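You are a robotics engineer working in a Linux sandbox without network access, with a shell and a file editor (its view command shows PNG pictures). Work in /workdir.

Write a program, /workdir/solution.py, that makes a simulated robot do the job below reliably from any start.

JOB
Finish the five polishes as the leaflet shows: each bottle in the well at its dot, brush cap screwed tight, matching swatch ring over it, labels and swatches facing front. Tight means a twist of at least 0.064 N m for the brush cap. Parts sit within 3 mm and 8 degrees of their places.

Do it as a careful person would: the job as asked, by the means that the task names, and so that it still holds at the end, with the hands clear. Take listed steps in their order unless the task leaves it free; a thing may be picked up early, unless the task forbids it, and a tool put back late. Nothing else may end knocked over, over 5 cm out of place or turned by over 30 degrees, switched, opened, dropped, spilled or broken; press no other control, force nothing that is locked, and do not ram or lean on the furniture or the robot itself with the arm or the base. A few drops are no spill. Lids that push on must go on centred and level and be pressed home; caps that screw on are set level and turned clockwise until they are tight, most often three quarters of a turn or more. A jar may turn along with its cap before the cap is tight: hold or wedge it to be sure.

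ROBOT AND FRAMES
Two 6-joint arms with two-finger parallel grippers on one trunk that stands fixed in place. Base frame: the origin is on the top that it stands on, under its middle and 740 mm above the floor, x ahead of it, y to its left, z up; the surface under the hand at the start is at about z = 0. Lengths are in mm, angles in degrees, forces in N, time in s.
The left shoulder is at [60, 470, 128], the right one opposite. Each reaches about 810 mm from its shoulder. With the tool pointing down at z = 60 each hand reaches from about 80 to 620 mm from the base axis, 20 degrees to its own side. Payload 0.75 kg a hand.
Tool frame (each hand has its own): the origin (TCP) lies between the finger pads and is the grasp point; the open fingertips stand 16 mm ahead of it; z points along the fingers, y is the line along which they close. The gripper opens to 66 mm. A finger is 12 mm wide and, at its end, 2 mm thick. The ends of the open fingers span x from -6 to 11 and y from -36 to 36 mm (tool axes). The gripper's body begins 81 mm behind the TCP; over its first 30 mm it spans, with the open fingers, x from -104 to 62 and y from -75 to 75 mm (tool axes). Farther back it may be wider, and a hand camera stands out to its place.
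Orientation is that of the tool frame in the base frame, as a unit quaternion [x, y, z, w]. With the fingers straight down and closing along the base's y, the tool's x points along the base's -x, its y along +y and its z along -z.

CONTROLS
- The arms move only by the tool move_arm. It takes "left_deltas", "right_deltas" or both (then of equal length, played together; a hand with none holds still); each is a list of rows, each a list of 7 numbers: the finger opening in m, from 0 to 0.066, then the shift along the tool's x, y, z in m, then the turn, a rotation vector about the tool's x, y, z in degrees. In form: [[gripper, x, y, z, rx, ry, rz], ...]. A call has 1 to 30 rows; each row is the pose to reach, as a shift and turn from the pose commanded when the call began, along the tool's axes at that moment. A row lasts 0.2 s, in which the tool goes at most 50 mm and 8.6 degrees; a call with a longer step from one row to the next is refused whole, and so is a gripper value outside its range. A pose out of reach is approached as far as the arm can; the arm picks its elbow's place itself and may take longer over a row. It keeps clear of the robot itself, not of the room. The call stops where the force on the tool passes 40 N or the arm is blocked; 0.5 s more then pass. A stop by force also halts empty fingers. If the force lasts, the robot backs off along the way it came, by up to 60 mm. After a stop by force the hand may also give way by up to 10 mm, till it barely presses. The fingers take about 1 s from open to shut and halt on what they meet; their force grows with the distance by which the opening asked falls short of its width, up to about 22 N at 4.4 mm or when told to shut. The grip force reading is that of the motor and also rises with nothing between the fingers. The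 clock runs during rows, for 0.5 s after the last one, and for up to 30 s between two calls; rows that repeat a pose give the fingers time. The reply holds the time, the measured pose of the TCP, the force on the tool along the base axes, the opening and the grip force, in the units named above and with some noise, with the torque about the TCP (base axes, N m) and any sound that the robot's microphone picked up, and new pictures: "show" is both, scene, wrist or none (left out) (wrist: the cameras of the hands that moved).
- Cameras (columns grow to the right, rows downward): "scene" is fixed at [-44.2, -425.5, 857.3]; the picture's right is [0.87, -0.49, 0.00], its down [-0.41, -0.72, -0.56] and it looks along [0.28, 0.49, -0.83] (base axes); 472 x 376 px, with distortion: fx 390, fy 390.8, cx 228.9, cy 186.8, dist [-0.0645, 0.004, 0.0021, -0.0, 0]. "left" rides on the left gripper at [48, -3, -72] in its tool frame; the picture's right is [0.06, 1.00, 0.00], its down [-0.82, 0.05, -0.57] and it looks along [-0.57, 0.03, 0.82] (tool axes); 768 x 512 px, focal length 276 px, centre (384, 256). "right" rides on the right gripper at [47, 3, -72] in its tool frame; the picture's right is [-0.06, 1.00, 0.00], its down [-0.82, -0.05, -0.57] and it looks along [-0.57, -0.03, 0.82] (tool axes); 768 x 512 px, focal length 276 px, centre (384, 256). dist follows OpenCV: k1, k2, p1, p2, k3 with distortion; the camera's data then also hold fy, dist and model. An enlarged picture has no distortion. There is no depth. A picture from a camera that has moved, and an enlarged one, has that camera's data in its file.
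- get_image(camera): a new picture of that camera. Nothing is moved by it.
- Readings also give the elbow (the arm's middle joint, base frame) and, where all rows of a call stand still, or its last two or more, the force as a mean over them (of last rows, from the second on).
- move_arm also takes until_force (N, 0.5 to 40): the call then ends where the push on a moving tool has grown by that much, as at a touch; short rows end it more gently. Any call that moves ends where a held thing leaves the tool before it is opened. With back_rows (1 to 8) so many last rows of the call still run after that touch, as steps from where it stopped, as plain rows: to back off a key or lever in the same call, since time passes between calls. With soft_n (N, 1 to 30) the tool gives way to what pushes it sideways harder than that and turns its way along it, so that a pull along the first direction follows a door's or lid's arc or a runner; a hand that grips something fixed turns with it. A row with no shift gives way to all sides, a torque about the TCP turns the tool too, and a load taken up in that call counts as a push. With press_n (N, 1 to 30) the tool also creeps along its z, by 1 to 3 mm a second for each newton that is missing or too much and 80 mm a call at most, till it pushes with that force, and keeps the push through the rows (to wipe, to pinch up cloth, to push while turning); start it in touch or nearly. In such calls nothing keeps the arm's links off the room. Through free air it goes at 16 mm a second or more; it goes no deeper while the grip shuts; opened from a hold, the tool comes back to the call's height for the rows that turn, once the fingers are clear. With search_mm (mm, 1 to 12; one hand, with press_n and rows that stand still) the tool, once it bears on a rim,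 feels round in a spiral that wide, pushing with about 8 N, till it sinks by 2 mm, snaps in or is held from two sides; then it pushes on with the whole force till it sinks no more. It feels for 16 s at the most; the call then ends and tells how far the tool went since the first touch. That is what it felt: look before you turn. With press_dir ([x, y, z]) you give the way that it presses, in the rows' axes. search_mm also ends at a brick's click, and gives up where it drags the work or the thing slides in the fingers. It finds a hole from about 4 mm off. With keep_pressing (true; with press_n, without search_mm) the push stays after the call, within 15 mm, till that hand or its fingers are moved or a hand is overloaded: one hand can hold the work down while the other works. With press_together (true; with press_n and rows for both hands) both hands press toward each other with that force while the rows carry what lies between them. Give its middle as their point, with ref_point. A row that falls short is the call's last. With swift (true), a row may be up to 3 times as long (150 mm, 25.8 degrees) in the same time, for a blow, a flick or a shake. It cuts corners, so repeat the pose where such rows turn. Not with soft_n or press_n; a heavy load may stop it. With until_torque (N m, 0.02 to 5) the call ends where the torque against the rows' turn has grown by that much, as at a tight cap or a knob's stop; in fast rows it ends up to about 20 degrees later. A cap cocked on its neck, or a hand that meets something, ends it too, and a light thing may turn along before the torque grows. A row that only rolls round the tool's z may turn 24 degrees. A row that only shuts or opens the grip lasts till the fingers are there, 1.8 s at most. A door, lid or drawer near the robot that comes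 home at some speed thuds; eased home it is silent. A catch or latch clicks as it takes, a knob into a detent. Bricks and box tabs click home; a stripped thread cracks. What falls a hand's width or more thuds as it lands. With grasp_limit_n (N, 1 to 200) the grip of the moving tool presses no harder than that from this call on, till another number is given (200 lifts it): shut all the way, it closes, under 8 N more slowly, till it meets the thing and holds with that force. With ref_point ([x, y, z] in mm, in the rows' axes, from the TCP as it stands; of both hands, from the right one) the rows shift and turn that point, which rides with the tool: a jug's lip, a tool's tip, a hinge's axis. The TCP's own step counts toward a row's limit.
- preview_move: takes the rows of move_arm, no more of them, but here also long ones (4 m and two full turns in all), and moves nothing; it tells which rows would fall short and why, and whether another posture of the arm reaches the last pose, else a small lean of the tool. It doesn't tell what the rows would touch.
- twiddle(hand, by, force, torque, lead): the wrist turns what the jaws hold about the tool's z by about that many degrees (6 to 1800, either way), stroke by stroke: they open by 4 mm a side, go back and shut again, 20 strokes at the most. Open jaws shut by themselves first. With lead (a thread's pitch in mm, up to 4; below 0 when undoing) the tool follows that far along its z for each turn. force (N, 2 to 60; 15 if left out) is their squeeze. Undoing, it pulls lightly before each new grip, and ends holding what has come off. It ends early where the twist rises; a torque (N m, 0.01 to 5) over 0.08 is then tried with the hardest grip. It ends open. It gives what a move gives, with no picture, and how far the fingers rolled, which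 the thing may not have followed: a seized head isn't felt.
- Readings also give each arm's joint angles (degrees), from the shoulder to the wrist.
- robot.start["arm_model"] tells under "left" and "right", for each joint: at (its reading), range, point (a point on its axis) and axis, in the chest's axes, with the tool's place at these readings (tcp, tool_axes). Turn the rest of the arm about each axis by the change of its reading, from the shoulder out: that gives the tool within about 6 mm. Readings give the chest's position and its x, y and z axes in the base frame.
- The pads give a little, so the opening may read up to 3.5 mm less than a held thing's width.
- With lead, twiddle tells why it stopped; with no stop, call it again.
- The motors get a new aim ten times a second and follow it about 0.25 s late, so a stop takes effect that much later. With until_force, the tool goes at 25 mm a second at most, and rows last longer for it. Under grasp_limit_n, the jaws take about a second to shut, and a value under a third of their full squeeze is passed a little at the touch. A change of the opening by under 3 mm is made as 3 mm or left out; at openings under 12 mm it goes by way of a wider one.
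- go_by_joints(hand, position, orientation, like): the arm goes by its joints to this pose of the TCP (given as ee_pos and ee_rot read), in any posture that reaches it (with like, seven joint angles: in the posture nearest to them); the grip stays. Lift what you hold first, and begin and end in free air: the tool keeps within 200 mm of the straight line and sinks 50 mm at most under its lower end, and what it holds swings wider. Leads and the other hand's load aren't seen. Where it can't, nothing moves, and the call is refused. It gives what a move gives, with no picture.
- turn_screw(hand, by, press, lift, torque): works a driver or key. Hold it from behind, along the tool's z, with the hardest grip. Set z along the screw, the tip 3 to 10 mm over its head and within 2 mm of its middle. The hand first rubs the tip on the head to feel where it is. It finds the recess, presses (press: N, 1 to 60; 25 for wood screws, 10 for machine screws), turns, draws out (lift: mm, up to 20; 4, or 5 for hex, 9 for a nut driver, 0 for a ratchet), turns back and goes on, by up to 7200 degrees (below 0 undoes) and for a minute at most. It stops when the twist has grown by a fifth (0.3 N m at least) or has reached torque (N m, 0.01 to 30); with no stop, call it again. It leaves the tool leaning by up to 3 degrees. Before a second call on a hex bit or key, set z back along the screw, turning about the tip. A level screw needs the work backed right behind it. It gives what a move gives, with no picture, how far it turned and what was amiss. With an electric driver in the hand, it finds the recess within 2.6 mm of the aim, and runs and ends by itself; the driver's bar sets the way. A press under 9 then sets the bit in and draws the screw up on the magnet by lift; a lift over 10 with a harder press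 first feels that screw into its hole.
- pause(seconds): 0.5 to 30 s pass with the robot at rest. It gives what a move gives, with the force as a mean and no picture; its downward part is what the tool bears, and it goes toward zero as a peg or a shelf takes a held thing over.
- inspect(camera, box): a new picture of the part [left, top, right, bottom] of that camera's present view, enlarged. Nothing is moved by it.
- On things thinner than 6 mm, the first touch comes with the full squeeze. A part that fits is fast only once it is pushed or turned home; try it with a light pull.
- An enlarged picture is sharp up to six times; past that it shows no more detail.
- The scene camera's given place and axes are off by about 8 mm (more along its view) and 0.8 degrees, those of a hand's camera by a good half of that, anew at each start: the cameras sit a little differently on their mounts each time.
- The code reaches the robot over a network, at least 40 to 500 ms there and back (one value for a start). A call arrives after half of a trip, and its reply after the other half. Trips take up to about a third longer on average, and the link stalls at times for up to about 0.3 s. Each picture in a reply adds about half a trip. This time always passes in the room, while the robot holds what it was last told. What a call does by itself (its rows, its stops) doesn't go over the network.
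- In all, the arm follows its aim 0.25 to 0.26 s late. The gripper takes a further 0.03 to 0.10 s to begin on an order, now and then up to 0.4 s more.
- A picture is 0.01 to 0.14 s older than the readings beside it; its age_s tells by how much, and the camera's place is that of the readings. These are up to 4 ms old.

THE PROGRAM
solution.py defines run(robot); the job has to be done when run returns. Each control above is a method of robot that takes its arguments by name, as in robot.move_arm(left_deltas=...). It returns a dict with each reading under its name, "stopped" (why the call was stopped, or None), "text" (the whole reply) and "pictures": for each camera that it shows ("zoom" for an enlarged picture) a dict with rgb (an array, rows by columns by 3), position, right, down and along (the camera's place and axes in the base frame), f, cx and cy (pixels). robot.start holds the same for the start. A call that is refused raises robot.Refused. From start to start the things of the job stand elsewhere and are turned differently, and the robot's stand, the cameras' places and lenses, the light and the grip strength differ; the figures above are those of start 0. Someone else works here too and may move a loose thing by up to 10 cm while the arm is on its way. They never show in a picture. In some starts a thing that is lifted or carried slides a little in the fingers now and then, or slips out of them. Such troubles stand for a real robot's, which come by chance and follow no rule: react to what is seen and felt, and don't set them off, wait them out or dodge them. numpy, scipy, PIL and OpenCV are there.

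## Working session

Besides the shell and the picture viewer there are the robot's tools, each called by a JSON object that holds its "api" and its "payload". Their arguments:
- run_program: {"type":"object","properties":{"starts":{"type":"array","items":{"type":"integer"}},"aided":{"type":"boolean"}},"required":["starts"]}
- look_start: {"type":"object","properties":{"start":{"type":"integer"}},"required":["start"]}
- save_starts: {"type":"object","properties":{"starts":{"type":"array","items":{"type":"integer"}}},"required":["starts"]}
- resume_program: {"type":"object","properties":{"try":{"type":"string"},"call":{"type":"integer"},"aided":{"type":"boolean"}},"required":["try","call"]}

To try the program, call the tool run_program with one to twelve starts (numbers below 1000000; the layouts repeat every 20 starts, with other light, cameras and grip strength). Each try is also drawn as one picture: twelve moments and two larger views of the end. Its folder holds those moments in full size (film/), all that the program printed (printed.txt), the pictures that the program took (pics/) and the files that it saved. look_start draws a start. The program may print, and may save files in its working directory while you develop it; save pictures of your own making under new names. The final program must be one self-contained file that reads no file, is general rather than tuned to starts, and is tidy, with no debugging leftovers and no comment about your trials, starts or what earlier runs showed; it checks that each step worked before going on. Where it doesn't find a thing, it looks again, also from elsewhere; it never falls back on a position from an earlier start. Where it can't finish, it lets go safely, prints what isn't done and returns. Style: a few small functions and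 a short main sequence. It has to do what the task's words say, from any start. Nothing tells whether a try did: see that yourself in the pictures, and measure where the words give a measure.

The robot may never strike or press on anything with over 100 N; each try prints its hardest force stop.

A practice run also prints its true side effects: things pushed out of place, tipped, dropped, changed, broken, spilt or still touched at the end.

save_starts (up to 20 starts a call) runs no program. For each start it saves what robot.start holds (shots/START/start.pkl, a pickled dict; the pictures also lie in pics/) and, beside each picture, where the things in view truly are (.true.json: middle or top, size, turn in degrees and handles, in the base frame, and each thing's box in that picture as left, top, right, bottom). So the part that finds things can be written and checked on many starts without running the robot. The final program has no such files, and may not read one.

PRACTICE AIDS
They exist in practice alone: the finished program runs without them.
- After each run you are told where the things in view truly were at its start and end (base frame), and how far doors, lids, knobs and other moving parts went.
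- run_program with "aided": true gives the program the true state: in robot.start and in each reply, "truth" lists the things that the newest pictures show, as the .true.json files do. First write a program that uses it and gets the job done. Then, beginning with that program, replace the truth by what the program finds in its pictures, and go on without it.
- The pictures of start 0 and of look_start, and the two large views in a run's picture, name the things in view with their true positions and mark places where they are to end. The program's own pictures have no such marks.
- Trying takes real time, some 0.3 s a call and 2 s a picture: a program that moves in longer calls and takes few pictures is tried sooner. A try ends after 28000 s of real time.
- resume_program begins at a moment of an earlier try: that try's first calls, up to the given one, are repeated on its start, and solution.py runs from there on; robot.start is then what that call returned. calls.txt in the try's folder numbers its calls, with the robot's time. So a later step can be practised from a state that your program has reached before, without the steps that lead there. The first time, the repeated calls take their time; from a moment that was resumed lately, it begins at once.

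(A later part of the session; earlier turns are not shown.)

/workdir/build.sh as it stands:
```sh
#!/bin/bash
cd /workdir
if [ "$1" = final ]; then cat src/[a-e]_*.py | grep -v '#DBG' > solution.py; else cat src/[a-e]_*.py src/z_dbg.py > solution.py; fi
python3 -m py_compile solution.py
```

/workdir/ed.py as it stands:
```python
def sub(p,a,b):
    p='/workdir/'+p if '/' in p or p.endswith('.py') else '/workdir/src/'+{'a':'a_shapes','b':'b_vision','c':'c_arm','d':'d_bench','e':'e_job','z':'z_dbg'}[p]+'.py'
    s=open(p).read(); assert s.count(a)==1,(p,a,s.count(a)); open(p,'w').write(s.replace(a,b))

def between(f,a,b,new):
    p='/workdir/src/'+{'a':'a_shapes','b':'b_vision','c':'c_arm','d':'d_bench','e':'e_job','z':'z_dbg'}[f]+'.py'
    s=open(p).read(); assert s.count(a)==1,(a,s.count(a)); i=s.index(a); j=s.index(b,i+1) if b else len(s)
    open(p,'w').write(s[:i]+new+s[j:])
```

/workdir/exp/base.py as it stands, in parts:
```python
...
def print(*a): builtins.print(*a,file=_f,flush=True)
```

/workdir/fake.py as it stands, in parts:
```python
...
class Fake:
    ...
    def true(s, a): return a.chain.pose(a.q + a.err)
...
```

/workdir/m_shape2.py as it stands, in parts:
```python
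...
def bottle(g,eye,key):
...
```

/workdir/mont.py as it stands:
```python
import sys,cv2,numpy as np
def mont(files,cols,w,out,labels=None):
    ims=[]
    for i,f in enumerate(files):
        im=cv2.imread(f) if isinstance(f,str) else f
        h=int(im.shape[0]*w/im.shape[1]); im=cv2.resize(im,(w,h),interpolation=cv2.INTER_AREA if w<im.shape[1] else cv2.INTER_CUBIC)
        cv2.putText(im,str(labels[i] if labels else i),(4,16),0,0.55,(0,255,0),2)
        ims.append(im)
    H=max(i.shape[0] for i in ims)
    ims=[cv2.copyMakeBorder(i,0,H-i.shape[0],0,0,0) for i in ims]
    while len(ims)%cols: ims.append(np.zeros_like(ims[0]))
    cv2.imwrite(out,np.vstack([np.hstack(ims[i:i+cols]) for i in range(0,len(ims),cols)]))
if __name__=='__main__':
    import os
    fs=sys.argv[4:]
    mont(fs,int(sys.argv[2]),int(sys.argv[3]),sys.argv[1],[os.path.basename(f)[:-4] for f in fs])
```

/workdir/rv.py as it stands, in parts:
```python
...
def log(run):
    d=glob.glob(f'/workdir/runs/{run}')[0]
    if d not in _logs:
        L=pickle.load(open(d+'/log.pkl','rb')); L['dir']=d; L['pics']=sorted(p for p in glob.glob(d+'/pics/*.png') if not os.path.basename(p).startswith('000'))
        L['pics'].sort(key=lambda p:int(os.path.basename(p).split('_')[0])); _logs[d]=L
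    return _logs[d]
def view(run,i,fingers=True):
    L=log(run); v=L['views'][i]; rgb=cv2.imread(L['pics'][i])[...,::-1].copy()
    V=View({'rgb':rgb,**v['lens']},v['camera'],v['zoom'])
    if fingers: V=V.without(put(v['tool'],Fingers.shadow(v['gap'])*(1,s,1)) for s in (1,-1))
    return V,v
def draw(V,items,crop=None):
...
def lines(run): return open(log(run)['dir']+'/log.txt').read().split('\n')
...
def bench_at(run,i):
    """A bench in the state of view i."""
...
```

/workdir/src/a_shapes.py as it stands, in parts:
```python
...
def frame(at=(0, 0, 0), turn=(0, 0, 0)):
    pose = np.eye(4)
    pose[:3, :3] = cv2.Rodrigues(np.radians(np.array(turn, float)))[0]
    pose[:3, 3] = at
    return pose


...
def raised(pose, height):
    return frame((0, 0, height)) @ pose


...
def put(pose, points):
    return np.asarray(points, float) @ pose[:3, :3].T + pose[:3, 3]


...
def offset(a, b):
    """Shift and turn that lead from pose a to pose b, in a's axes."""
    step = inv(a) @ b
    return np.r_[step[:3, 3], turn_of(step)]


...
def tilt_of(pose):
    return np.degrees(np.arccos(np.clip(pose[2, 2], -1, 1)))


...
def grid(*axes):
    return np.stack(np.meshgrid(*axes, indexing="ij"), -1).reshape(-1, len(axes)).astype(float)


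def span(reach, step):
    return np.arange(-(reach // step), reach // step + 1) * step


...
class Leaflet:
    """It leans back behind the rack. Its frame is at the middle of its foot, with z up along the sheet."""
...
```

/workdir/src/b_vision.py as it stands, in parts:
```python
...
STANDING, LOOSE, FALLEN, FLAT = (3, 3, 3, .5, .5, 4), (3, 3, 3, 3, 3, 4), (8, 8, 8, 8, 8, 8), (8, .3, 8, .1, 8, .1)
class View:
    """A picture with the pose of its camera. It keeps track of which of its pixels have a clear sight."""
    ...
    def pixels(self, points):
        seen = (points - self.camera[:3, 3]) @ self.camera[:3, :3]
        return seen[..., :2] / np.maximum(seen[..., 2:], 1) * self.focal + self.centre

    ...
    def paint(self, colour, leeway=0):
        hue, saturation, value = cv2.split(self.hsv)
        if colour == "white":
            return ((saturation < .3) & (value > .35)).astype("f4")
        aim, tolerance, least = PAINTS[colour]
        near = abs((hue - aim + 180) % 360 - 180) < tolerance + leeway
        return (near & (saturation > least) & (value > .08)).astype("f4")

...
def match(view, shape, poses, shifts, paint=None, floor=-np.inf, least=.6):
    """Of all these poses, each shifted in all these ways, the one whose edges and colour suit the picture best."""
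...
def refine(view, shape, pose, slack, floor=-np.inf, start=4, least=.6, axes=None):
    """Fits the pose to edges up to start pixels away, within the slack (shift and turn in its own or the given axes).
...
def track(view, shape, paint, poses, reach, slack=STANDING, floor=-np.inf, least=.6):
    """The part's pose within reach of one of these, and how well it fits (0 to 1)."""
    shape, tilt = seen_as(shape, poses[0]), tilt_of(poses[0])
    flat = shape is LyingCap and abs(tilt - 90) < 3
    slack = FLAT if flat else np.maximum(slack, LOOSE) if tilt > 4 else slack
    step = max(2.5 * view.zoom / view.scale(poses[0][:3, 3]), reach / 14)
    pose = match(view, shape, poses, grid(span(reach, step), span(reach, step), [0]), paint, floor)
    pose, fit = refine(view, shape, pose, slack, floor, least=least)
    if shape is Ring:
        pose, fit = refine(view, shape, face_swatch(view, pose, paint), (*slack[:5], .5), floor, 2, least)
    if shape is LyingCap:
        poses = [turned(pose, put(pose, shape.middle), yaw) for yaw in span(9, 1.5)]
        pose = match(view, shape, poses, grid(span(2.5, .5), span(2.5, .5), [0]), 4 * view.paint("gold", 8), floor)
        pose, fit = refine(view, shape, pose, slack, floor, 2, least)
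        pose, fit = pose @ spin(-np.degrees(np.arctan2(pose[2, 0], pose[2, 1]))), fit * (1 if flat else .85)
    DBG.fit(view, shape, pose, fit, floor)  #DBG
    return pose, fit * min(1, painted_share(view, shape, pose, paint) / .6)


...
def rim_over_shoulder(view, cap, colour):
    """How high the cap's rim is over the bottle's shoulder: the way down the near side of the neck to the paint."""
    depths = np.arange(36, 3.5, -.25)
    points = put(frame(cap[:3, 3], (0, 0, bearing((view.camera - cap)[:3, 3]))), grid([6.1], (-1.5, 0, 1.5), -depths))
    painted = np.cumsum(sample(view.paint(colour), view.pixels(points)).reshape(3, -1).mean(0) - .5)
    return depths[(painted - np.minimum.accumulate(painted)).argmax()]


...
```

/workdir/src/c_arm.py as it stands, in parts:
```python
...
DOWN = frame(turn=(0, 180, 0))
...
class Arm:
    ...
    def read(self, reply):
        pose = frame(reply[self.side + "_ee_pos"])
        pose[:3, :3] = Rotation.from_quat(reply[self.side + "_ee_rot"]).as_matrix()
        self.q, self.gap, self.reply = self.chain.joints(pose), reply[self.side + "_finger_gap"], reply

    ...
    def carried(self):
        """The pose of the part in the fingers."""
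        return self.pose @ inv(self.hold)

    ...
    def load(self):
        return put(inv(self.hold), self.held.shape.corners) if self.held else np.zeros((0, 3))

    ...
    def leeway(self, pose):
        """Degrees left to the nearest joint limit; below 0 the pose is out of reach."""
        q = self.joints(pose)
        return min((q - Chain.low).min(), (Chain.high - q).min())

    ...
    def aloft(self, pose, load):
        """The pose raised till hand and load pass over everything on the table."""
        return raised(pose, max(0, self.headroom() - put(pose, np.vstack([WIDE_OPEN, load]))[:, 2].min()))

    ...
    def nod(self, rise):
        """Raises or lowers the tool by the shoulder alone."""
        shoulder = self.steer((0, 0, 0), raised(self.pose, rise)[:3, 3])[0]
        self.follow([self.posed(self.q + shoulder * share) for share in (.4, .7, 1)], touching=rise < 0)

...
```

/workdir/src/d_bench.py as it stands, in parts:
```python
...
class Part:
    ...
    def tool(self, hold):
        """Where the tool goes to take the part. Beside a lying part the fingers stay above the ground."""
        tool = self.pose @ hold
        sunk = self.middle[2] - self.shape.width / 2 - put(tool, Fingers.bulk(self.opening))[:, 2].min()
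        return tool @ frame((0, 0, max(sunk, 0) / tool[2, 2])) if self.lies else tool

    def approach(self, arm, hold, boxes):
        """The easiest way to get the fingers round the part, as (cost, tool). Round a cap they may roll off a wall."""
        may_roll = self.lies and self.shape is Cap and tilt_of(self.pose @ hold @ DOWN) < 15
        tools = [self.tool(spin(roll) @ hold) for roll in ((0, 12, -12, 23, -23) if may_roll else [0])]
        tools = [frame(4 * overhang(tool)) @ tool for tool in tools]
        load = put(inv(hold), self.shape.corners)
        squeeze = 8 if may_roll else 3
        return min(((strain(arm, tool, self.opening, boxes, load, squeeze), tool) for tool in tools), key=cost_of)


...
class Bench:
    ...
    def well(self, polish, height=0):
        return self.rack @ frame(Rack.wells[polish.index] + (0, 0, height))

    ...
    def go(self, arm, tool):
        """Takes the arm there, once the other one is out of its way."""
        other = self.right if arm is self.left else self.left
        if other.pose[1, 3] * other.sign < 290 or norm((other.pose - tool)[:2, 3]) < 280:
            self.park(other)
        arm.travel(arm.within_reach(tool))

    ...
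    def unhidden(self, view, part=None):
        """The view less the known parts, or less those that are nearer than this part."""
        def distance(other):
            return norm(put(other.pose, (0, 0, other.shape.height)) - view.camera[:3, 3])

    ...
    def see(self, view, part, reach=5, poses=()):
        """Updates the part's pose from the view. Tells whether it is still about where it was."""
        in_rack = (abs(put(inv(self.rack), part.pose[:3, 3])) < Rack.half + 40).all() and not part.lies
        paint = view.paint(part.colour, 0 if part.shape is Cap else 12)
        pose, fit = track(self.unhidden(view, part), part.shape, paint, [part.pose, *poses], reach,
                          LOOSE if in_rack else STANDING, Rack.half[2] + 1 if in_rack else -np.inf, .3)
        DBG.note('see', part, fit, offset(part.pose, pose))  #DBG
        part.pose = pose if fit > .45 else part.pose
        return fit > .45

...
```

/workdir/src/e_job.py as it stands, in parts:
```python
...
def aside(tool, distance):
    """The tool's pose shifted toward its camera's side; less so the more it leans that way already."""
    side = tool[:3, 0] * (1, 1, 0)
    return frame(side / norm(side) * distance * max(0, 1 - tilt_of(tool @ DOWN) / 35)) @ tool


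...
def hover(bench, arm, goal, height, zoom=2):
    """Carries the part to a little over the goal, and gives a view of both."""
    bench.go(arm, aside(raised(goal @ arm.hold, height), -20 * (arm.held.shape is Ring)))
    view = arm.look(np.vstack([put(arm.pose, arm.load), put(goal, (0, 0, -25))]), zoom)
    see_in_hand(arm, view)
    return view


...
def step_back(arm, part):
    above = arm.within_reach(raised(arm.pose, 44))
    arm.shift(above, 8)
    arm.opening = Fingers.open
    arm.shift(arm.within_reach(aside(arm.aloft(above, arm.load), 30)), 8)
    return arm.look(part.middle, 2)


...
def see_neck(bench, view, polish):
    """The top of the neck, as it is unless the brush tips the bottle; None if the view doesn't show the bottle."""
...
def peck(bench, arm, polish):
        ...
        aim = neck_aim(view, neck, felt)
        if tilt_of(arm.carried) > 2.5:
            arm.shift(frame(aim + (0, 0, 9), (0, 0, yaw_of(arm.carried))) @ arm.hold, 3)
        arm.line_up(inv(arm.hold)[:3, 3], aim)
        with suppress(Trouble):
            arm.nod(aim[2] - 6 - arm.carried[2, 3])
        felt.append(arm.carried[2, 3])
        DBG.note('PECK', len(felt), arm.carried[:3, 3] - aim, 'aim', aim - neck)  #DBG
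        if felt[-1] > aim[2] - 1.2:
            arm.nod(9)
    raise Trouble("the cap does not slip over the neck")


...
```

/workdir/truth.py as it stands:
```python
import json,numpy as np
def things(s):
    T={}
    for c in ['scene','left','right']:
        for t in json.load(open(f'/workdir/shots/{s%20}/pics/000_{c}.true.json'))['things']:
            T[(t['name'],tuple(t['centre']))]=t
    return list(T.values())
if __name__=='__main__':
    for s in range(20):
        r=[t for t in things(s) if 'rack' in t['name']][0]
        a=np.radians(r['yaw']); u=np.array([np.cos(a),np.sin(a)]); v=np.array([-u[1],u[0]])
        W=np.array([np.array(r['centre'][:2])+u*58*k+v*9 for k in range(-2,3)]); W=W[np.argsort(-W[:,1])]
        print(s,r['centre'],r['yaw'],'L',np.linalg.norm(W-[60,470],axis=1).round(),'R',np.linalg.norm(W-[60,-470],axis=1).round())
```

View /tmp/m.png

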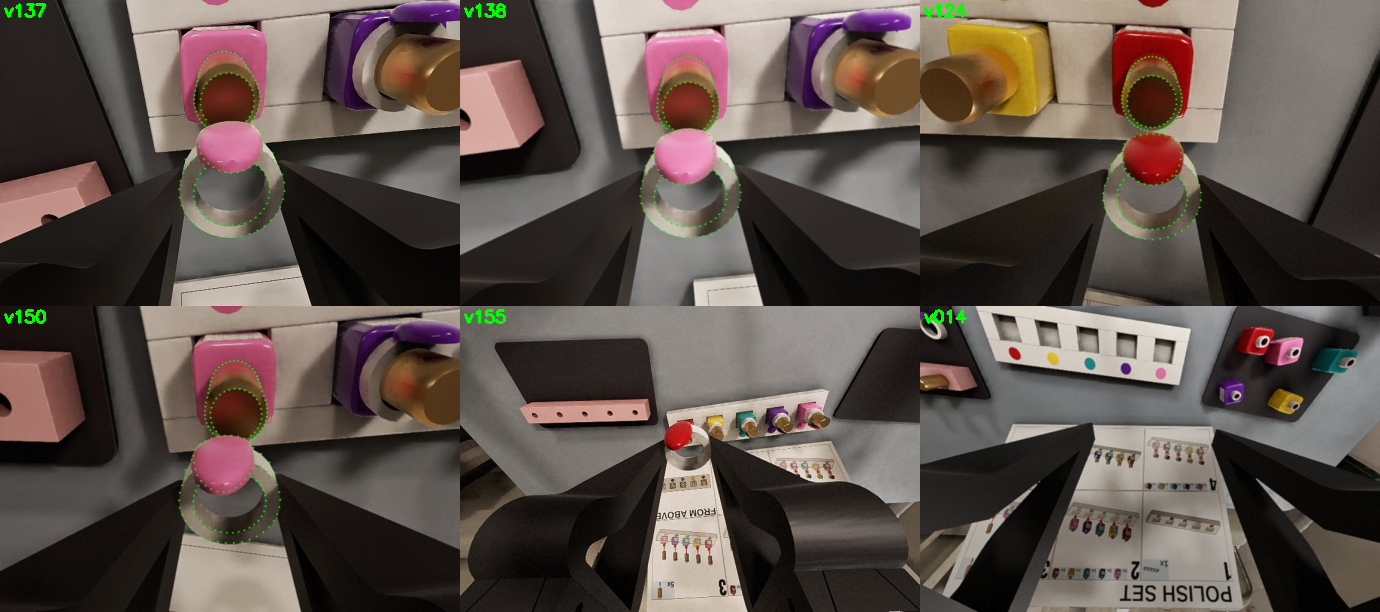

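```bash
cd /workdir; python3 - <<'E'
import json,glob
for s in range(20):
    seen={}
    for f in glob.glob(f'shots/{s}/pics/*.true.json'):
        d=json.load(open(f)); d=d if isinstance(d,list) else d.get('things',d)
        for t in d:
            n=t['name']
            if 'leaflet' in n or 'rack' in n: seen[n[-7:]]=(t.get('middle') or t.get('top'))
    print(s,{k:[round(x) for x in v] for k,v in seen.items()})
E
cat t4.py
```

```text
exec(open('/workdir/rv.py').read())
def first(run,k=0):
    L=log(run); rack=next(v['rack'] for v in L['views'] if v['rack'] is not None)
    V,v=view(run,k); pose,fit=spot_rack(V)
    if fit<.6: return None,None
    V.camera=rack@inv(pose)@V.camera
    return V,rack
ims=[];seen=set()
for d in sorted(glob.glob('runs/02[0-5]_start*')+glob.glob('runs/019_start*'),reverse=True):
    run=d[5:]; lay=int(run.split('start')[1])%20
    if not os.path.exists(d+'/log.pkl') or not glob.glob(d+'/pics/*'): continue
    L=log(run); out=''
    for side in ('right','left'):
        k=next(i for i,v in enumerate(L['views']) if v['side']==side)
        V,rack=first(run,k)
        if V is None: out+=' | none'; continue
        t=time.time(); pose,fit=spot_leaflet(V,rack); out+=' | %.2f %s %.1f lean %.1f'%(fit,pose[:3,3].round(),bearing(pose[:3,1])-90,tilt_of(pose))
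    print(run,lay,rack is not None and rack[:2,3].round(),out,'%.1fs'%(time.time()-t))Traceback (most recent call last):
  File "<stdin>", line 9, in <module>
TypeError: 'NoneType' object is not iterable
```

```bash
cd /workdir; python3 - <<'E'
import json,glob
for s in range(20):
    seen={}
    for f in glob.glob(f'shots/{s}/pics/*.true.json'):
        d=json.load(open(f)); d=d if isinstance(d,list) else d.get('things',d)
        for t in d:
            n=t['name']
            if 'leaflet' in n or 'rack' in n: seen[n[-7:]]=next((v for k,v in t.items() if k.startswith(('middle','top'))),None)
    print(s,{k:[round(x) for x in v] for k,v in seen.items()})
E
cat > /tmp/t.py <<'E'
exec(open('/workdir/rv.py').read())
run='026_start344'
for i in range(10,16):
    V,v=view(run,i); rack=v['rack']
    poses = [frame((350, rack[1, 3] + 25, 0), (0, 0, yaw)) @ Leaflet.lean for yaw in span(12, 1.5)]
    pose = match(V, Leaflet, poses, grid(span(66, 3), span(84, 3), [0]), V.paint("white"), least=.4)
    pose,fit=refine(V, Leaflet, pose, (3, 3, 3, .5, .5, 2), start=3, least=.3)
    print(i,pose[:3,3],fit)
E
python3 /tmp/t.py
```

```text
10 [363.31  40.12  -0.78] 0.8860759493670886
11 [363.32  40.22  -0.28] 0.9552238805970149
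12 [363.96  40.87  -1.31] 0.8589743589743589
13 [364.81  38.99  -2.07] 0.9090909090909091
14 [365.57  40.17  -2.77] 1.0
15 [365.76  39.32  -3.65] 0.948051948051948Traceback (most recent call last):
  File "<stdin>", line 9, in <module>
TypeError: 'NoneType' object is not iterable
```

```bash
cd /workdir; python3 - <<'E'
from ed import sub
sub('b','''poses = [frame((max(rack[0, 3] + 130, 440), rack[1, 3] + 25, 0), (0, 0, yaw)) @ Leaflet.lean for yaw in span(12, 1.5)]
    pose = match(view, Leaflet, poses, grid(span(66, 3), span(84, 3), [0]), view.paint("white"), least=.4)''',
'''poses = [frame((rack[0, 3] + 135, rack[1, 3] + 25, 0), (0, 0, yaw)) @ Leaflet.lean for yaw in span(12, 1.5)]
    pose = match(view, Leaflet, poses, grid(span(75, 3), span(84, 3), [0]), view.paint("white"), least=.4)''')
E
python3 t4.py 2>&1 | cut -c1-150 | sort -k2,2n | awk '!s[$2]++ || $2==4'
```

```text
    k=next(i for i,v in enumerate(L['views']) if v['side']==side)
  File "/workdir/t4.py", line 14, in <module>
023_start260 0 [362.  52.]  | 0.98 [459.  16.  -1.] -2.6 lean 29.9 | 0.97 [459.  18.  -1.] -2.4 lean 29.8 0.9s
StopIteration
Traceback (most recent call last):
024_start301 1 [305.  49.]  | 1.00 [445. 130.   0.] 0.1 lean 29.6 | 0.99 [446. 129.  -0.] -0.0 lean 29.7 0.8s
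024_start302 2 [346. -69.]  | 1.00 [482. -12.  -0.] 5.6 lean 29.9 | 0.97 [482. -13.   1.] 6.9 lean 29.4 1.4s
024_start123 3 [284.  50.]  | 0.98 [424. 103.   0.] -4.5 lean 29.5 | 1.00 [425. 102.   1.] -4.0 lean 29.4 1.3s
024_start304 4 [223.  16.]  | 0.92 [363.  41.  -1.] 3.0 lean 29.7 | 0.93 [362.  42.  -2.] 3.3 lean 29.8 1.1s
023_start265 5 [299.  38.]  | 0.98 [442.  64.  -0.] -8.8 lean 29.5 | 0.99 [443.  65.  -1.] -8.4 lean 30.3 1.0s
025_start326 6 [364.  48.]  | 0.98 [446.  47.  -1.] 3.7 lean 30.0 | 0.99 [448.  46.  -2.] 3.8 lean 29.8 0.8s
024_start307 7 [415.   1.]  | 0.91 [509. -47.  -1.] 0.8 lean 29.9 | 0.98 [510. -48.  -1.] 1.3 lean 30.0 1.2s
025_start308 8 [299.  37.]  | 1.00 [422.  68.  -1.] -2.0 lean 29.8 | 1.00 [423.  67.  -0.] -1.7 lean 29.5 1.2s
023_start269 9 [351.  63.]  | 0.98 [450. 115.  -0.] 5.9 lean 29.6 | 0.84 [448. 116.  -0.] 6.1 lean 29.7 1.2s
023_start271 11 [272.  47.]  | 0.95 [447.  -0.  -1.] 2.8 lean 29.6 | 0.84 [447.  -2.  -1.] 2.8 lean 30.0 0.7s
025_start312 12 [346. -29.]  | 0.92 [501. -58.  -2.] -5.9 lean 30.3 | 1.00 [502. -59.   1.] -5.7 lean 29.5 0.9s
025_start314 14 [376. -61.]  | 1.00 [489. -54.   0.] 5.2 lean 29.7 | 0.94 [488. -52.   1.] 5.5 lean 29.6 0.8s
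023_start276 16 [323. -56.]  | 0.97 [448. -10.   0.] 1.6 lean 29.7 | 0.85 [448. -10.  -1.] 2.5 lean 29.7 1.3s
025_start317 17 [358. -26.]  | 0.91 [498. -47.  -0.] -2.3 lean 29.9 | 1.00 [498. -46.   1.] -2.2 lean 29.6 1.3s
023_start279 19 [350.  66.]  | 0.99 [470.  64.   1.] 3.1 lean 29.4 | 0.96 [471.  63.   0.] 3.1 lean 29.6 0.7s
```

```bash
cd /workdir; cat > /tmp/pk2.py <<'E'
import sys,glob,re
import numpy as np
rows=[]
for f in sorted(glob.glob('/workdir/runs/02[4-6]_start*/log.txt')):
    last=None;lean=0
    for l in open(f):
        w=l.replace('[',' ').replace(']',' ').split()
        if 'PLAN' in l: lean=float(w[w.index('lean')+1])
        if '=====' in l: last=None
        if 'PECK' in l: last=float(w[7])
        if 'hovering' in l:
            if last is not None: rows.append((last,float(w[4]),lean,f.split('/')[-2],w[2]))
            last=None
a=np.array([r[:3] for r in rows])
for lo,hi in ((-9,-4),(-4,-3),(-3,-2),(-2,-1.2),(-1.2,0),(0,9)):
    m=(a[:,0]>=lo)&(a[:,0]<hi); print(lo,hi,m.sum(),'on',(a[m,1]<-2.5).sum(),'between',((a[m,1]>=-2.5)&(a[m,1]<3)).sum(),'above',(a[m,1]>=3).sum())
print([r for r in rows if r[0]<-2 and r[1]>=-2.5]); print([r for r in rows if r[0]>=-1.2 and r[1]<3])
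E
python3 /tmp/pk2.py
```

```text
-9 -4 76 on 72 between 2 above 2
-4 -3 7 on 6 between 1 above 0
-3 -2 3 on 1 between 1 above 1
-2 -1.2 15 on 1 between 14 above 0
-1.2 0 282 on 1 between 52 above 229
0 9 195 on 2 between 87 above 106
[(-2.5, 3.07, 15.0, '024_start304', 'v48'), (-4.78, -2.5, 65.0, '025_start321', 'v92'), (-4.22, 14.5, 65.0, '026_start343', 'v106'), (-2.19, -1.0, 25.0, '026_start344', 'v63'), (-3.77, -2.0, 65.0, '026_start344', 'v124'), (-4.73, 3.5, 15.0, '026_start345', 'v93'), (-4.76, -1.0, 15.0, '026_start345', 'v94')]
[(1.38, -1.17, 35.0, '024_start123', 'v53'), (-0.64, -0.32, 35.0, '024_start123', 'v54'), (0.99, 0.53, 25.0, '024_start123', 'v59'), (-0.62, -0.51, 25.0, '024_start123', 'v60'), (0.41, 0.47, 15.0, '024_start123', 'v67'), (2.24, 1.02, 15.0, '024_start123', 'v68'), (-0.7, -0.11, 15.0, '024_start123', 'v69'), (0.36, 0.63, 15.0, '024_start123', 'v74'), (1.4, -0.03, 15.0, '024_start123', 'v78'), (1.72, -0.43, 15.0, '024_start123', 'v84'), (1.56, 0.59, 15.0, '024_start123', 'v85'), (-1.19, 0.15, 15.0, '024_start123', 'v86'), (0.26, -0.02, 15.0, '024_start136', 'v48'), (0.7, 0.52, 15.0, '024_start136', 'v53'), (1.48, 1.46, 15.0, '024_start136', 'v54'), (1.55, 0.04, 15.0, '024_start136', 'v55'), (0.85, 0.4, 15.0, '024_start136', 'v56'), (-0.39, -1.14, 15.0, '024_start136', 'v57'), (1.01, 1.67, 15.0, '024_start136', 'v58'), (0.2, 0.08, 15.0, '024_start136', 'v59'), (0.04, -0.19, 15.0, '024_start136', 'v60'), (1.51, 1.05, 15.0, '024_start136', 'v61'), (0.06, 1.01, 15.0, '024_start136', 'v62'), (-0.6, 1.6, 15.0, '024_start136', 'v63'), (-0.9, -0.3, 15.0, '024_start136', 'v64'), (-0.9, -0.05, 15.0, '024_start136', 'v69'), (-0.13, 2.62, 15.0, '024_start136', 'v74'), (-0.3, -0.37, 15.0, '024_start136', 'v93'), (0.47, -0.16, 15.0, '024_start136', 'v94'),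 (-0.4, 0.32, 45.0, '024_start139', 'v39'), (0.21, 1.71, 35.0, '024_start139', 'v44'), (0.26, -1.65, 35.0, '024_start139', 'v45'), (0.74, 1.02, 35.0, '024_start139', 'v46'), (-0.1, -0.59, 35.0, '024_start139', 'v47'), (0.97, -0.95, 35.0, '024_start139', 'v48'), (-0.08, -0.63, 35.0, '024_start139', 'v49'), (0.91, 0.95, 35.0, '024_start139', 'v50'), (0.26, -0.01, 35.0, '024_start139', 'v51'), (1.74, 0.1, 35.0, '024_start139', 'v52'), (1.34, -0.29, 35.0, '024_start139', 'v53'), (0.24, -1.05, 35.0, '024_start139', 'v54'), (2.0, 0.63, 35.0, '024_start139', 'v55'), (-0.6, 0.79, 35.0, '024_start139', 'v56'), (-0.16, 0.42, 35.0, '024_start139', 'v57'), (2.49, 1.2, 35.0, '024_start139', 'v58'), (1.82, 0.92, 35.0, '024_start139', 'v59'), (0.01, 1.04, 35.0, '024_start139', 'v60'), (-0.37, -0.56, 35.0, '024_start139', 'v61'), (-0.05, 0.78, 25.0, '024_start139', 'v66'), (0.5, 0.19, 25.0, '024_start139', 'v67'), (-1.18, 0.66, 25.0, '024_start139', 'v68'), (0.09, -0.1, 25.0, '024_start139', 'v69'), (0.78, 0.11, 25.0, '024_start139', 'v70'), (-0.63, -0.49, 15.0, '024_start139', 'v77'), (-0.25, -0.43, 15.0, '024_start139', 'v78'), (0.26, -0.75, 15.0, '024_start139', 'v83'), (-0.05, 0.25, 45.0, '024_start301', 'v50'), (-0.02, -0.12, 25.0, '024_start301', 'v55'), (0.14, 0.38, 15.0, '024_start301', 'v60'), (-0.45, -1.88, 15.0, '024_start301', 'v61'), (-0.2, -0.3, 15.0, '024_start301', 'v69'), (2.18, -0.53, 15.0, '024_start302', 'v77'), (-0.64, 2.25, 15.0, '024_start302', 'v78'), (0.32, -0.64, 15.0, '024_start302', 'v79'), (0.75, 1.45, 15.0, '024_start302', 'v80'), (0.14, 1.26, 15.0, '024_start302', 'v81'), (0.75, 1.41, 15.0, '024_start302', 'v82'), (1.4, 0.83, 15.0, '024_start302', 'v83'), (0.85, -0.22, 15.0, '024_start302', 'v84'), (-0.61, -0.13, 15.0, '024_start302', 'v85'), (0.28, -0.73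, 15.0, '024_start302', 'v98'), (1.44, 1.41, 15.0, '024_start302', 'v103'), (0.92, 0.25, 15.0, '024_start302', 'v104'), (0.48, -0.12, 15.0, '024_start302', 'v105'), (-0.47, -0.75, 15.0, '024_start302', 'v112'), (1.18, 0.03, 35.0, '024_start303', 'v43'), (1.58, -0.04, 25.0, '024_start303', 'v48'), (-0.42, -0.22, 25.0, '024_start303', 'v49'), (2.26, -0.35, 15.0, '024_start303', 'v54'), (1.74, 1.34, 15.0, '024_start303', 'v55'), (0.66, 1.39, 15.0, '024_start303', 'v56'), (-0.35, -0.71, 15.0, '024_start303', 'v57'), (-0.27, -0.22, 15.0, '024_start303', 'v58'), (2.13, 0.92, 15.0, '024_start303', 'v59'), (0.96, 0.86, 15.0, '024_start303', 'v60'), (0.9, 0.93, 15.0, '024_start303', 'v61'), (0.44, 0.92, 15.0, '024_start303', 'v62'), (-0.49, 0.94, 15.0, '024_start303', 'v63'), (1.69, -0.11, 15.0, '024_start303', 'v64'), (0.46, 0.35, 15.0, '024_start303', 'v65'), (0.45, -0.79, 15.0, '024_start303', 'v66'), (0.24, 1.36, 15.0, '024_start303', 'v67'), (1.22, -0.06, 15.0, '024_start303', 'v68'), (2.41, -0.43, 15.0, '024_start303', 'v69'), (1.53, 0.78, 15.0, '024_start303', 'v70'), (2.74, 0.81, 15.0, '024_start303', 'v71'), (1.83, 1.42, 15.0, '024_start303', 'v72'), (3.14, -1.49, 15.0, '024_start303', 'v73'), (-0.35, 1.97, 15.0, '024_start303', 'v76'), (-0.33, -0.01, 15.0, '024_start303', 'v79'), (1.12, 0.05, 15.0, '024_start303', 'v84'), (-0.35, 1.52, 15.0, '024_start303', 'v85'), (-1.04, -0.1, 15.0, '024_start303', 'v86'), (0.11, 0.76, 15.0, '024_start303', 'v87'), (-0.08, 0.48, 15.0, '024_start303', 'v88'), (1.64, 0.12, 25.0, '024_start304', 'v38'), (0.21, 2.26, 25.0, '024_start304', 'v39'), (-0.3, -0.73, 15.0, '024_start304', 'v49'), (0.54, -1.26, 15.0, '024_start304', 'v50'), (-0.65, 0.45, 15.0, '024_start304', 'v51'), (0.16, 1.65, 15.0, '024_start304', 'v53'), (-0.4, -0.02, 15.0,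 '024_start304', 'v63'), (1.2, 0.14, 15.0, '024_start304', 'v68'), (1.65, -0.98, 15.0, '024_start304', 'v69'), (1.14, 0.54, 65.0, '024_start304', 'v88'), (-0.18, -0.26, 65.0, '024_start304', 'v89'), (0.24, 0.04, 65.0, '024_start304', 'v91'), (-0.45, -0.33, 65.0, '024_start304', 'v92'), (-0.07, -0.92, 65.0, '024_start304', 'v93'), (0.62, -1.4, 65.0, '024_start304', 'v94'), (-0.54, -0.11, 65.0, '024_start304', 'v98'), (-1.15, 1.92, 65.0, '024_start304', 'v99'), (0.61, 0.15, 65.0, '024_start304', 'v100'), (-0.88, -1.24, 65.0, '024_start304', 'v101'), (1.2, 0.63, 35.0, '024_start307', 'v120'), (2.96, 0.91, 35.0, '024_start307', 'v121'), (1.86, 1.71, 35.0, '024_start307', 'v122'), (3.19, 2.54, 35.0, '024_start307', 'v123'), (0.66, 0.79, 35.0, '024_start307', 'v124'), (0.43, 0.96, 35.0, '024_start307', 'v125'), (-0.43, 0.99, 25.0, '024_start307', 'v130'), (-0.06, 2.5, 25.0, '025_start308', 'v65'), (0.06, -5.0, 15.0, '025_start314', 'v62'), (-0.81, 2.75, 15.0, '025_start314', 'v67'), (0.1, -4.75, 15.0, '025_start320', 'v57'), (-0.17, -4.75, 15.0, '025_start322', 'v103'), (-0.11, 2.5, 15.0, '025_start326', 'v63'), (0.36, -1.0, 15.0, '026_start334', 'v68'), (0.56, 2.75, 25.0, '026_start341', 'v67'), (-0.59, 2.0, 45.0, '026_start346', 'v43'), (-0.25, -0.75, 45.0, '026_start346', 'v48'), (-0.59, 2.0, 45.0, '026_start346', 'v58')]
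```

```bash
cd /workdir; grep " v9[2-6] " runs/026_start345/log.txt | grep "PECK\|hover\|RIM" | cut -c1-120; python3 mont.py /tmp/m.png 3 460 runs/026_start345/v09{3,4,5}.jpg runs/026_start344/v124.jpg runs/025_start321/v092.jpg runs/024_start304/v048.jpg
```

```text
 644 c455 v92 hovering 9.50 tilt 1.32
 650 c460 v92 PECK 8 [ 0.68  0.32 -4.73] aim [-1.16 -0.1  -1.35]
 650 c461 v93 hovering 3.50 tilt 1.46
 656 c466 v93 PECK 9 [-1.37  0.43 -4.76] aim [-0.24  0.61 -1.1 ]
 656 c467 v94 hovering -1.00 tilt 2.11
 658 c469 v95 hovering -3.25 tilt 0.80
 666 c474 v96 RIM [ 0.69 -0.51  7.25  0.21 -0.4  -0.92] 1.16
```

View /tmp/m.png

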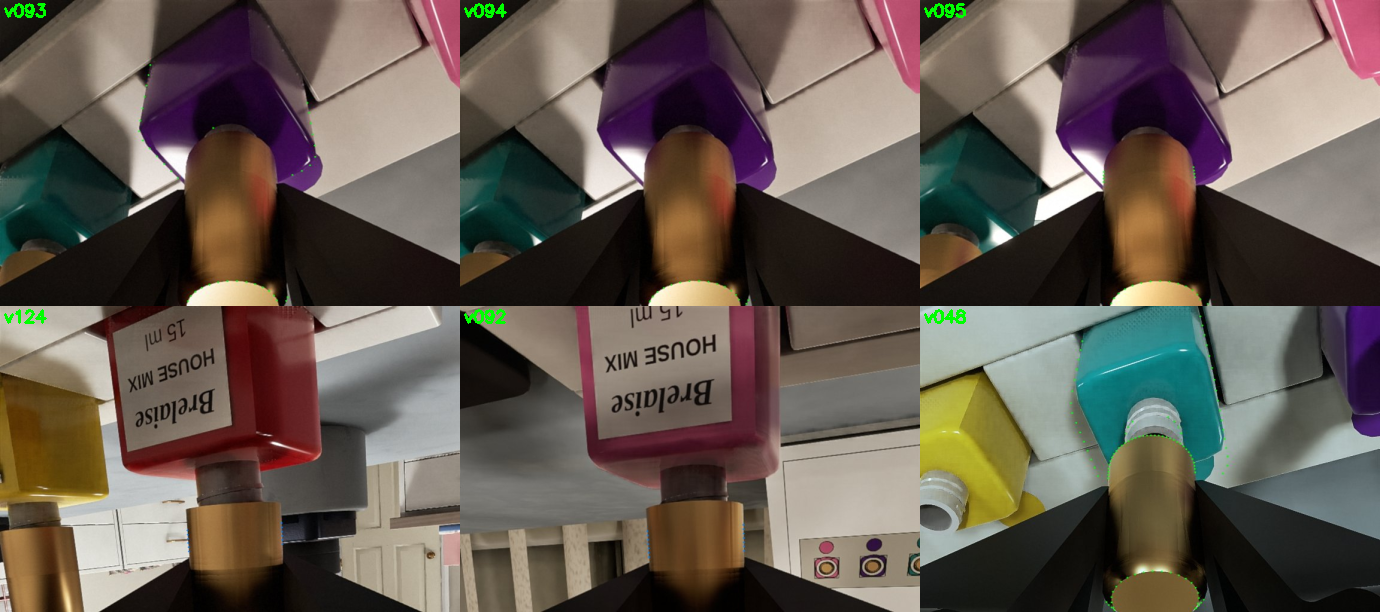

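```bash
cd /workdir; python3 - <<'E'
from ed import sub, between
sub('e','''    """The tool's pose shifted toward its camera's side; less so the more it leans that way already."""
    side = tool[:3, 0] * (1, 1, 0)
    return frame(side / norm(side) * distance * max(0, 1 - tilt_of(tool @ DOWN) / 35)) @ tool
''','''    """The tool's pose shifted toward its camera's side, by a distance that depends on its lean, given as {lean: mm}."""
    side = tool[:3, 0] * (1, 1, 0)
    return frame(side / norm(side) * np.interp(tilt_of(tool @ DOWN), list(distance), list(distance.values()))) @ tool
''')
sub('e','''    bench.go(arm, aside(raised(goal @ arm.hold, height), -20 * (arm.held.shape is Ring)))
''','''    distance = {0: -20, 35: 0} if arm.held.shape is Ring else {45: 0, 65: 32}
    bench.go(arm, aside(raised(goal @ arm.hold, height), distance))
''')
sub('e','aside(arm.aloft(above, arm.load), 30)','aside(arm.aloft(above, arm.load), {0: 30, 35: 0})')
sub('e','''        if felt[-1] > aim[2] - 1.2:
            arm.nod(9)
''','''        if felt[-1] < aim[2] - 3.3:
            return
        if felt[-1] > aim[2] - 1.2:
            arm.nod(9)
''')
sub('b','''    pose = match(view, shape, poses, grid(span(reach, step), span(reach, step), [0]), paint, floor)
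    pose, fit = refine(view, shape, pose, slack, floor, least=least)
''','''    ray = view.camera[:3, 3] - put(poses[0], shape.middle)
    heights = span(5, step) if ray[2] < .5 * norm(ray) and not flat else [0]
    pose = match(view, shape, poses, grid(span(reach, step), span(reach, step), heights), paint, floor)
    pose, fit = refine(view, shape, pose, slack, floor, least=least)
''')
sub('d','squeeze = 8 if may_roll else 3','squeeze = 14 if may_roll else 3')
sub('d','''        paint = view.paint(part.colour, 0 if part.shape is Cap else 12)
''','''        under_swatch = any(arm.held in self.rings for arm in self.arms)
        paint = view.paint(part.colour, 25 * under_swatch if part.shape is Cap else 12)
''')
sub('d','''        """Updates the part's pose from the view. Tells whether it is still about where it was."""
        in_rack''','''        """Updates the part's pose from the view. Tells whether it is still about where it was.

        A cap's colour counts for less under a swatch, which it mirrors.
        """
        in_rack''')
E
cat > /tmp/t.py <<'E'
exec(open('/workdir/rv.py').read())
ims=[]
for run,vs,k in (('026_start347',(73,74,76,78,90,116),0),('026_start343',(102,103,104,105),4),('026_start344',(121,122,123),0),('026_start341',(),4)):
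    for i in vs:
        b,arm=bench_at(run,i); V,v=view(run,i); p=b.polishes[k]
        t=time.time(); n=see_neck(b,V,p)
        print(run,i,n is not None and (n-arm.carried[:3,3]), offset(b.well(p),p.bottle.pose),'%.1f'%(time.time()-t))
        if i in (74,76,78,104): ims.append(draw(V,[(Bottle,p.bottle.pose)]))
cv2.imwrite('/tmp/m.png',cv2.resize(np.hstack(ims),None,fx=.45,fy=.45,interpolation=cv2.INTER_AREA))
for run,i,k in (('026_start328',137,4),('026_start341',113,0),('026_start341',142,4),('026_start345',124,0),('026_start346',154,0),('026_start346',157,0)):
    b,arm=bench_at(run,i); V,v=view(run,i); c=min(b.caps,key=lambda c:norm(c.pose[:3,3]-b.well(b.polishes[k],36)[:3,3]))
    class DBG(_D):
        def note(*a): print('   ',*a)
        def fit(*a): pass
    b.see(V,c)
E
python3 /tmp/t.py
```

```text
026_start347 73 [  6.21   3.11 -41.94] [ 2.52 -3.68 -3.19  0.11 -0.49  0.92] 0.0
026_start347 74 [ 1.72  0.14 -7.06] [ 2.39 -4.82 -3.49 -0.13 -0.61  1.17] 0.1
026_start347 76 [-1.33  0.84 -9.53] [ 3.22 -3.01 -2.8   0.6  -0.58 -0.26] 0.0
026_start347 78 False [ 2.84 -3.47  0.04 -0.21 -0.55 -0.73] 0.0
026_start347 90 False [ 3.14 -3.45  0.04 -0.21 -0.55 -0.61] 0.0
026_start347 116 False [ 3.3  -3.58  0.04 -0.21 -0.55  0.1 ] 0.0
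026_start343 102 [ -3.05   1.88 -37.04] [ 0.48 -1.11 -1.46  0.81 -0.01 -1.94] 0.0
026_start343 103 [ 0.01 -0.69 -9.39] [ 0.94 -0.38 -1.02  0.91 -0.2  -1.08] 0.1
026_start343 104 [-1.23 -0.41 -3.62] [ 0.75 -0.56 -1.4   0.99 -0.29 -0.41] 0.1
026_start343 105 [-1.34 -0.07 -5.68] [ 0.84 -0.1  -1.22  0.61 -0.05  0.86] 0.1
026_start344 121 [ -0.44  -2.62 -37.82] [-0.89  0.09 -0.14  0.39 -0.31  0.2 ] 0.0
026_start344 122 [ -0.23  -1.52 -10.56] [-1.81 -0.9  -0.06  0.17 -0.1  -1.17] 0.1
026_start344 123 [-0.96 -1.47 -5.15] [-1.79 -1.89 -0.11  0.4  -0.06 -1.35] 0.1
    see gold cap 0.7727272727272727 [-0.08 -0.02 -1.55 -0.15  0.17  0.11]
    see gold cap 0.8863636363636364 [ 1.36  1.02 -1.04  0.74 -2.06 -0.51]
    see gold cap 0.9318181818181818 [-0.92 -0.69 -0.52  0.21  0.21  0.08]
    see gold cap 0.8522727272727273 [ 0.57  1.14 -1.15  1.24 -1.37  1.32]
    see gold cap 0.8636363636363636 [ 0.05  1.65 -3.01  2.14 -1.26  1.74]
    see gold cap 0.9431818181818182 [-0.08 -1.83 -1.8  -0.32 -0.03  0.4 ]
```

View /tmp/m.png

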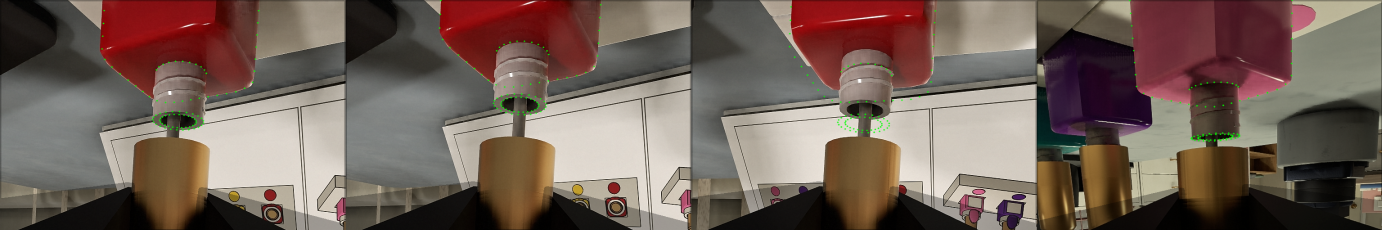

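```bash
cd /workdir; cat > /tmp/t.py <<'E'
exec(open('/workdir/rv.py').read())
class DBG(_D):
    def note(*a): print('   ',*a)
    def fit(*a): pass
ims=[]
for i in (78,90,116):
    b,arm=bench_at('026_start347',i); V,v=view('026_start347',i); p=b.polishes[0]
    print(offset(b.well(p),p.bottle.pose), V.zoom, V.camera[:3,3]-put(p.bottle.pose,(0,0,26)))
    U=b.unhidden(V,p.bottle)
    pose,fit=refine(U,Bottle,p.bottle.pose,LOOSE,22,least=.3); print(fit,offset(b.well(p),pose))
    ims.append(draw(U,[(Bottle,pose)]))
    see_neck(b,V,p)
cv2.imwrite('/tmp/m.png',cv2.resize(np.hstack(ims),None,fx=.55,fy=.55,interpolation=cv2.INTER_AREA))
E
python3 /tmp/t.py
```

```text
[ 2.87 -3.48 -3.32  0.02 -0.83 -0.72] 2.7769976988342773 [-77.57  27.15  53.24]
0.8488372093023255 [ 2.68 -4.29 -3.45 -0.24 -0.34  1.39]
    see red bottle 0.38372093023255816 [ 0.86  8.75  0.68 -0.76  0.62 -3.4 ]
[ 3.17 -3.46 -3.39 -0.02 -0.79 -0.6 ] 2.775526942401507 [-76.75  26.43  52.89]
0.8604651162790697 [ 2.36 -4.13 -3.34 -0.3  -0.32  1.45]
    see red bottle 0.35294117647058826 [ 0.71 10.35  0.78  0.85  0.17 -4.59]
[ 3.33 -3.59 -3.39 -0.21 -0.73  0.1 ] 2.778922942166129 [-77.3   25.96  53.23]
0.8470588235294118 [ 2.65 -3.99 -3.17 -0.11 -0.35  1.31]
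    see red bottle 0.38823529411764707 [ 0.71 10.13  1.18 -0.22  0.38 -3.46]
```

View /tmp/m.png

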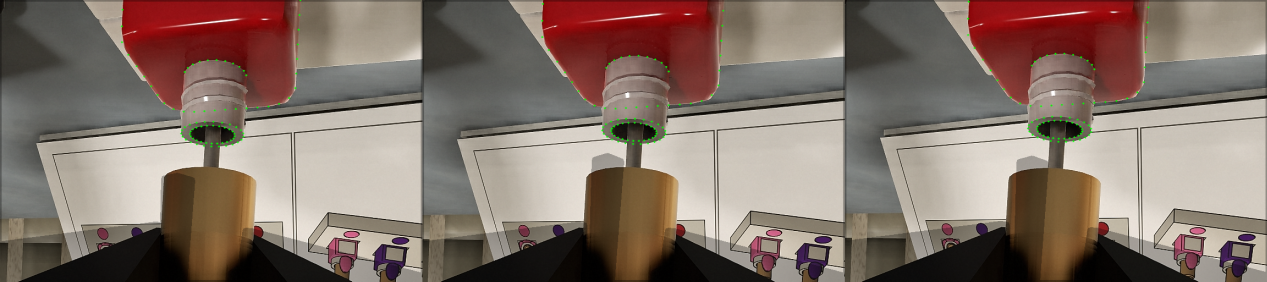

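```bash
cd /workdir; python3 - <<'E'
from ed import sub
sub('b','ray[2] < .5 * norm(ray)','ray[2] < .62 * norm(ray)')
E
python3 /tmp/t.py; cat > /tmp/t2.py <<'E'
exec(open('/workdir/rv.py').read())
rows=[]
for d in sorted(glob.glob('runs/026_start*')):
    run=d[5:]; lean=0; col=None
    for l in lines(run):
        w=l.split()
        if '=====' in l: col=w[-1]
        if 'PLAN' in l: lean=float(w[w.index('lean')+1])
        if 'hovering' in l:
            i=int(w[2][1:]); b,arm=bench_at(run,i); V,v=view(run,i); L=log(run)
            if i+1<len(L['views']) and L['views'][i+1]['held']==v['held']: arm.hold=L['views'][i+1]['hold']
            a0=rim_over_shoulder(V,arm.carried,col)-11
            P=V.paint; V.paint=lambda c,P=P:P(c,12)
            a1=rim_over_shoulder(V,arm.carried,col)-11
            if abs(a0-a1)>1: print(run,i,col,lean,a0,a1)
E
python3 /tmp/t2.py
```

```text
[ 2.87 -3.48 -3.32  0.02 -0.83 -0.72] 2.7769976988342773 [-77.57  27.15  53.24]
0.8488372093023255 [ 2.68 -4.29 -3.45 -0.24 -0.34  1.39]
    see red bottle 0.8488372093023255 [-0.19 -0.83 -3.49 -0.04  0.22  2.15]
[ 3.17 -3.46 -3.39 -0.02 -0.79 -0.6 ] 2.775526942401507 [-76.75  26.43  52.89]
0.8604651162790697 [ 2.36 -4.13 -3.34 -0.3  -0.32  1.45]
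    see red bottle 0.872093023255814 [-0.81 -0.68 -3.38 -0.08  0.23  2.02]
[ 3.33 -3.59 -3.39 -0.21 -0.73  0.1 ] 2.778922942166129 [-77.3   25.96  53.23]
0.8470588235294118 [ 2.65 -3.99 -3.17 -0.11 -0.35  1.31]
    see red bottle 0.8 [-0.87 -0.43 -3.19  0.05  0.43 -0.02]
026_start328 48 yellow 25.0 9.75 7.5
026_start328 49 yellow 25.0 -4.75 -7.0
026_start328 97 pink 55.0 10.5 7.0
026_start341 94 pink 65.0 5.5 2.0
026_start341 95 pink 65.0 5.75 2.75
026_start341 96 pink 65.0 5.75 1.5
026_start342 104 pink 65.0 7.5 5.5
026_start342 105 pink 65.0 6.25 4.0
026_start342 106 pink 65.0 9.0 6.25
026_start342 107 pink 65.0 -4.25 -6.25
026_start343 61 yellow 25.0 -5.25 -7.25
026_start343 103 pink 65.0 10.75 9.5
026_start343 104 pink 65.0 5.0 3.5
026_start343 105 pink 65.0 6.75 5.25
026_start343 106 pink 65.0 14.5 -3.25
026_start344 66 pink 25.0 -4.5 -7.25
026_start344 110 yellow 15.0 10.0 8.0
026_start344 111 yellow 15.0 5.25 2.25
026_start344 112 yellow 15.0 -2.75 -7.25
026_start345 52 yellow 25.0 6.75 3.75
026_start345 53 yellow 25.0 6.75 4.25
026_start345 54 yellow 25.0 12.5 9.25
026_start345 55 yellow 25.0 11.5 6.0
026_start345 56 yellow 25.0 9.25 3.75
026_start345 57 yellow 25.0 11.5 5.5
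026_start345 58 yellow 25.0 8.25 5.5
026_start345 59 yellow 25.0 11.25 7.75
026_start345 60 yellow 25.0 11.0 8.0
026_start345 61 yellow 25.0 10.25 7.25
026_start345 62 yellow 25.0 13.5 8.0
026_start345 63 yellow 25.0 5.0 2.0
026_start345 64 yellow 25.0 10.25 7.75
026_start345 65 yellow 25.0 7.25 4.0
026_start345 66 yellow 25.0 13.25 10.75
026_start345 68 yellow 25.0 7.25 4.75
026_start345 69 yellow 25.0 7.5 4.75
026_start345 70 yellow 25.0 10.5 7.25
026_start345 71 yellow 25.0 -4.5 -7.25
026_start345 100 pink 15.0 -2.0 -4.25
026_start345 101 pink 15.0 6.0 4.25
026_start345 105 pink 15.0 9.5 7.75
026_start345 106 pink 15.0 10.5 8.5
026_start345 107 pink 15.0 10.75 9.5
026_start346 39 pink 45.0 8.0 4.25
026_start346 40 pink 45.0 9.75 6.0
026_start346 41 pink 45.0 7.0 3.5
026_start346 42 pink 45.0 8.5 4.75
026_start346 43 pink 45.0 2.0 -1.75
026_start346 44 pink 45.0 10.25 6.75
026_start346 45 pink 45.0 8.75 5.25
026_start346 46 pink 45.0 7.25 3.5
026_start346 47 pink 45.0 6.25 2.25
026_start346 48 pink 45.0 -0.75 -7.25
026_start346 49 pink 45.0 14.25 10.5
026_start346 50 pink 45.0 6.5 0.0
026_start346 51 pink 45.0 11.25 7.5
026_start346 52 pink 45.0 10.25 6.5
026_start346 53 pink 45.0 7.75 3.75
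026_start346 54 pink 45.0 7.5 1.0
026_start346 55 pink 45.0 7.5 3.75
026_start346 57 pink 45.0 6.0 -0.5
026_start346 58 pink 45.0 2.0 -1.75
026_start346 59 pink 45.0 13.0 6.25
026_start346 60 pink 45.0 8.75 2.0
026_start346 61 pink 45.0 12.0 8.5
026_start346 62 pink 45.0 10.75 6.75
026_start346 63 pink 45.0 6.0 2.25
026_start346 64 pink 45.0 7.25 3.75
026_start346 65 pink 45.0 6.75 3.0
026_start346 66 pink 45.0 4.0 0.25
026_start346 67 pink 45.0 8.25 4.5
026_start346 68 pink 45.0 12.5 8.75
026_start346 69 pink 45.0 -1.5 -7.25
026_start346 70 pink 45.0 13.25 9.5
026_start346 71 pink 45.0 8.25 4.25
026_start346 72 pink 45.0 -3.0 -7.0
026_start346 97 yellow 15.0 16.0 12.25
026_start346 98 yellow 15.0 -4.5 -7.25
026_start347 41 pink 45.0 9.75 7.5
```

```bash
cd /workdir; cat > /tmp/t.py <<'E'
exec(open('/workdir/rv.py').read())
for run,i,k in (('026_start328',82,4),('026_start334',122,4),('026_start347',73,0),('026_start343',102,4)):
    L=log(run)
    if run.endswith('334'): i=next(int(l.split()[2][1:]) for l in lines(run) if 'see pink bottle 0.0' in l)
    b,arm=bench_at(run,i); V,v=view(run,i); p=b.polishes[k]
    mount=inv(v['tool'])@v['camera']
    for d in ({45:0,65:0},{45:0,65:32}):
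        W=View({'rgb':np.zeros((512,768,3),'u1'),'f':276,'cx':384,'cy':256},aside(v['tool'],d)@mount)
        print(run,round(tilt_of(v['tool']@DOWN)),W.pixels(put(b.well(p),[(0,0,47),(0,0,33),(0,0,20)]))[:,1], arm.leeway(aside(v['tool'],d)).round())
E
python3 /tmp/t.py; ./build.sh; timeout 550 python3 fake.py 0 2>&1 | tail -3; tail -2 fake/0/log.txt
```

```text
026_start328 65 [ 22.81 -34.88 -91.8 ] 32.0
026_start328 65 [75.64 35.87 -2.68] 28.0
026_start334 1 [-26451.86  -3205.67  -1739.07] 40.0
026_start334 1 [-26451.86  -3205.67  -1739.07] 40.0
026_start347 55 [ 43.36  -4.34 -48.81] 20.0
026_start347 55 [78.28 38.66  1.73] 19.0
026_start343 64 [ 42.35 -10.68 -62.68] 24.0
026_start343 64 [87.34 49.77 13.48] 20.0
things 15
0 sim 1372 wall 153 calls 771
1360 c765 v213 RING 0.52 1.00 [-0.21  0.1  -0.08 -0.    0.02  0.16]
1372 c771 v213 FINISHED cpu 148.62
```

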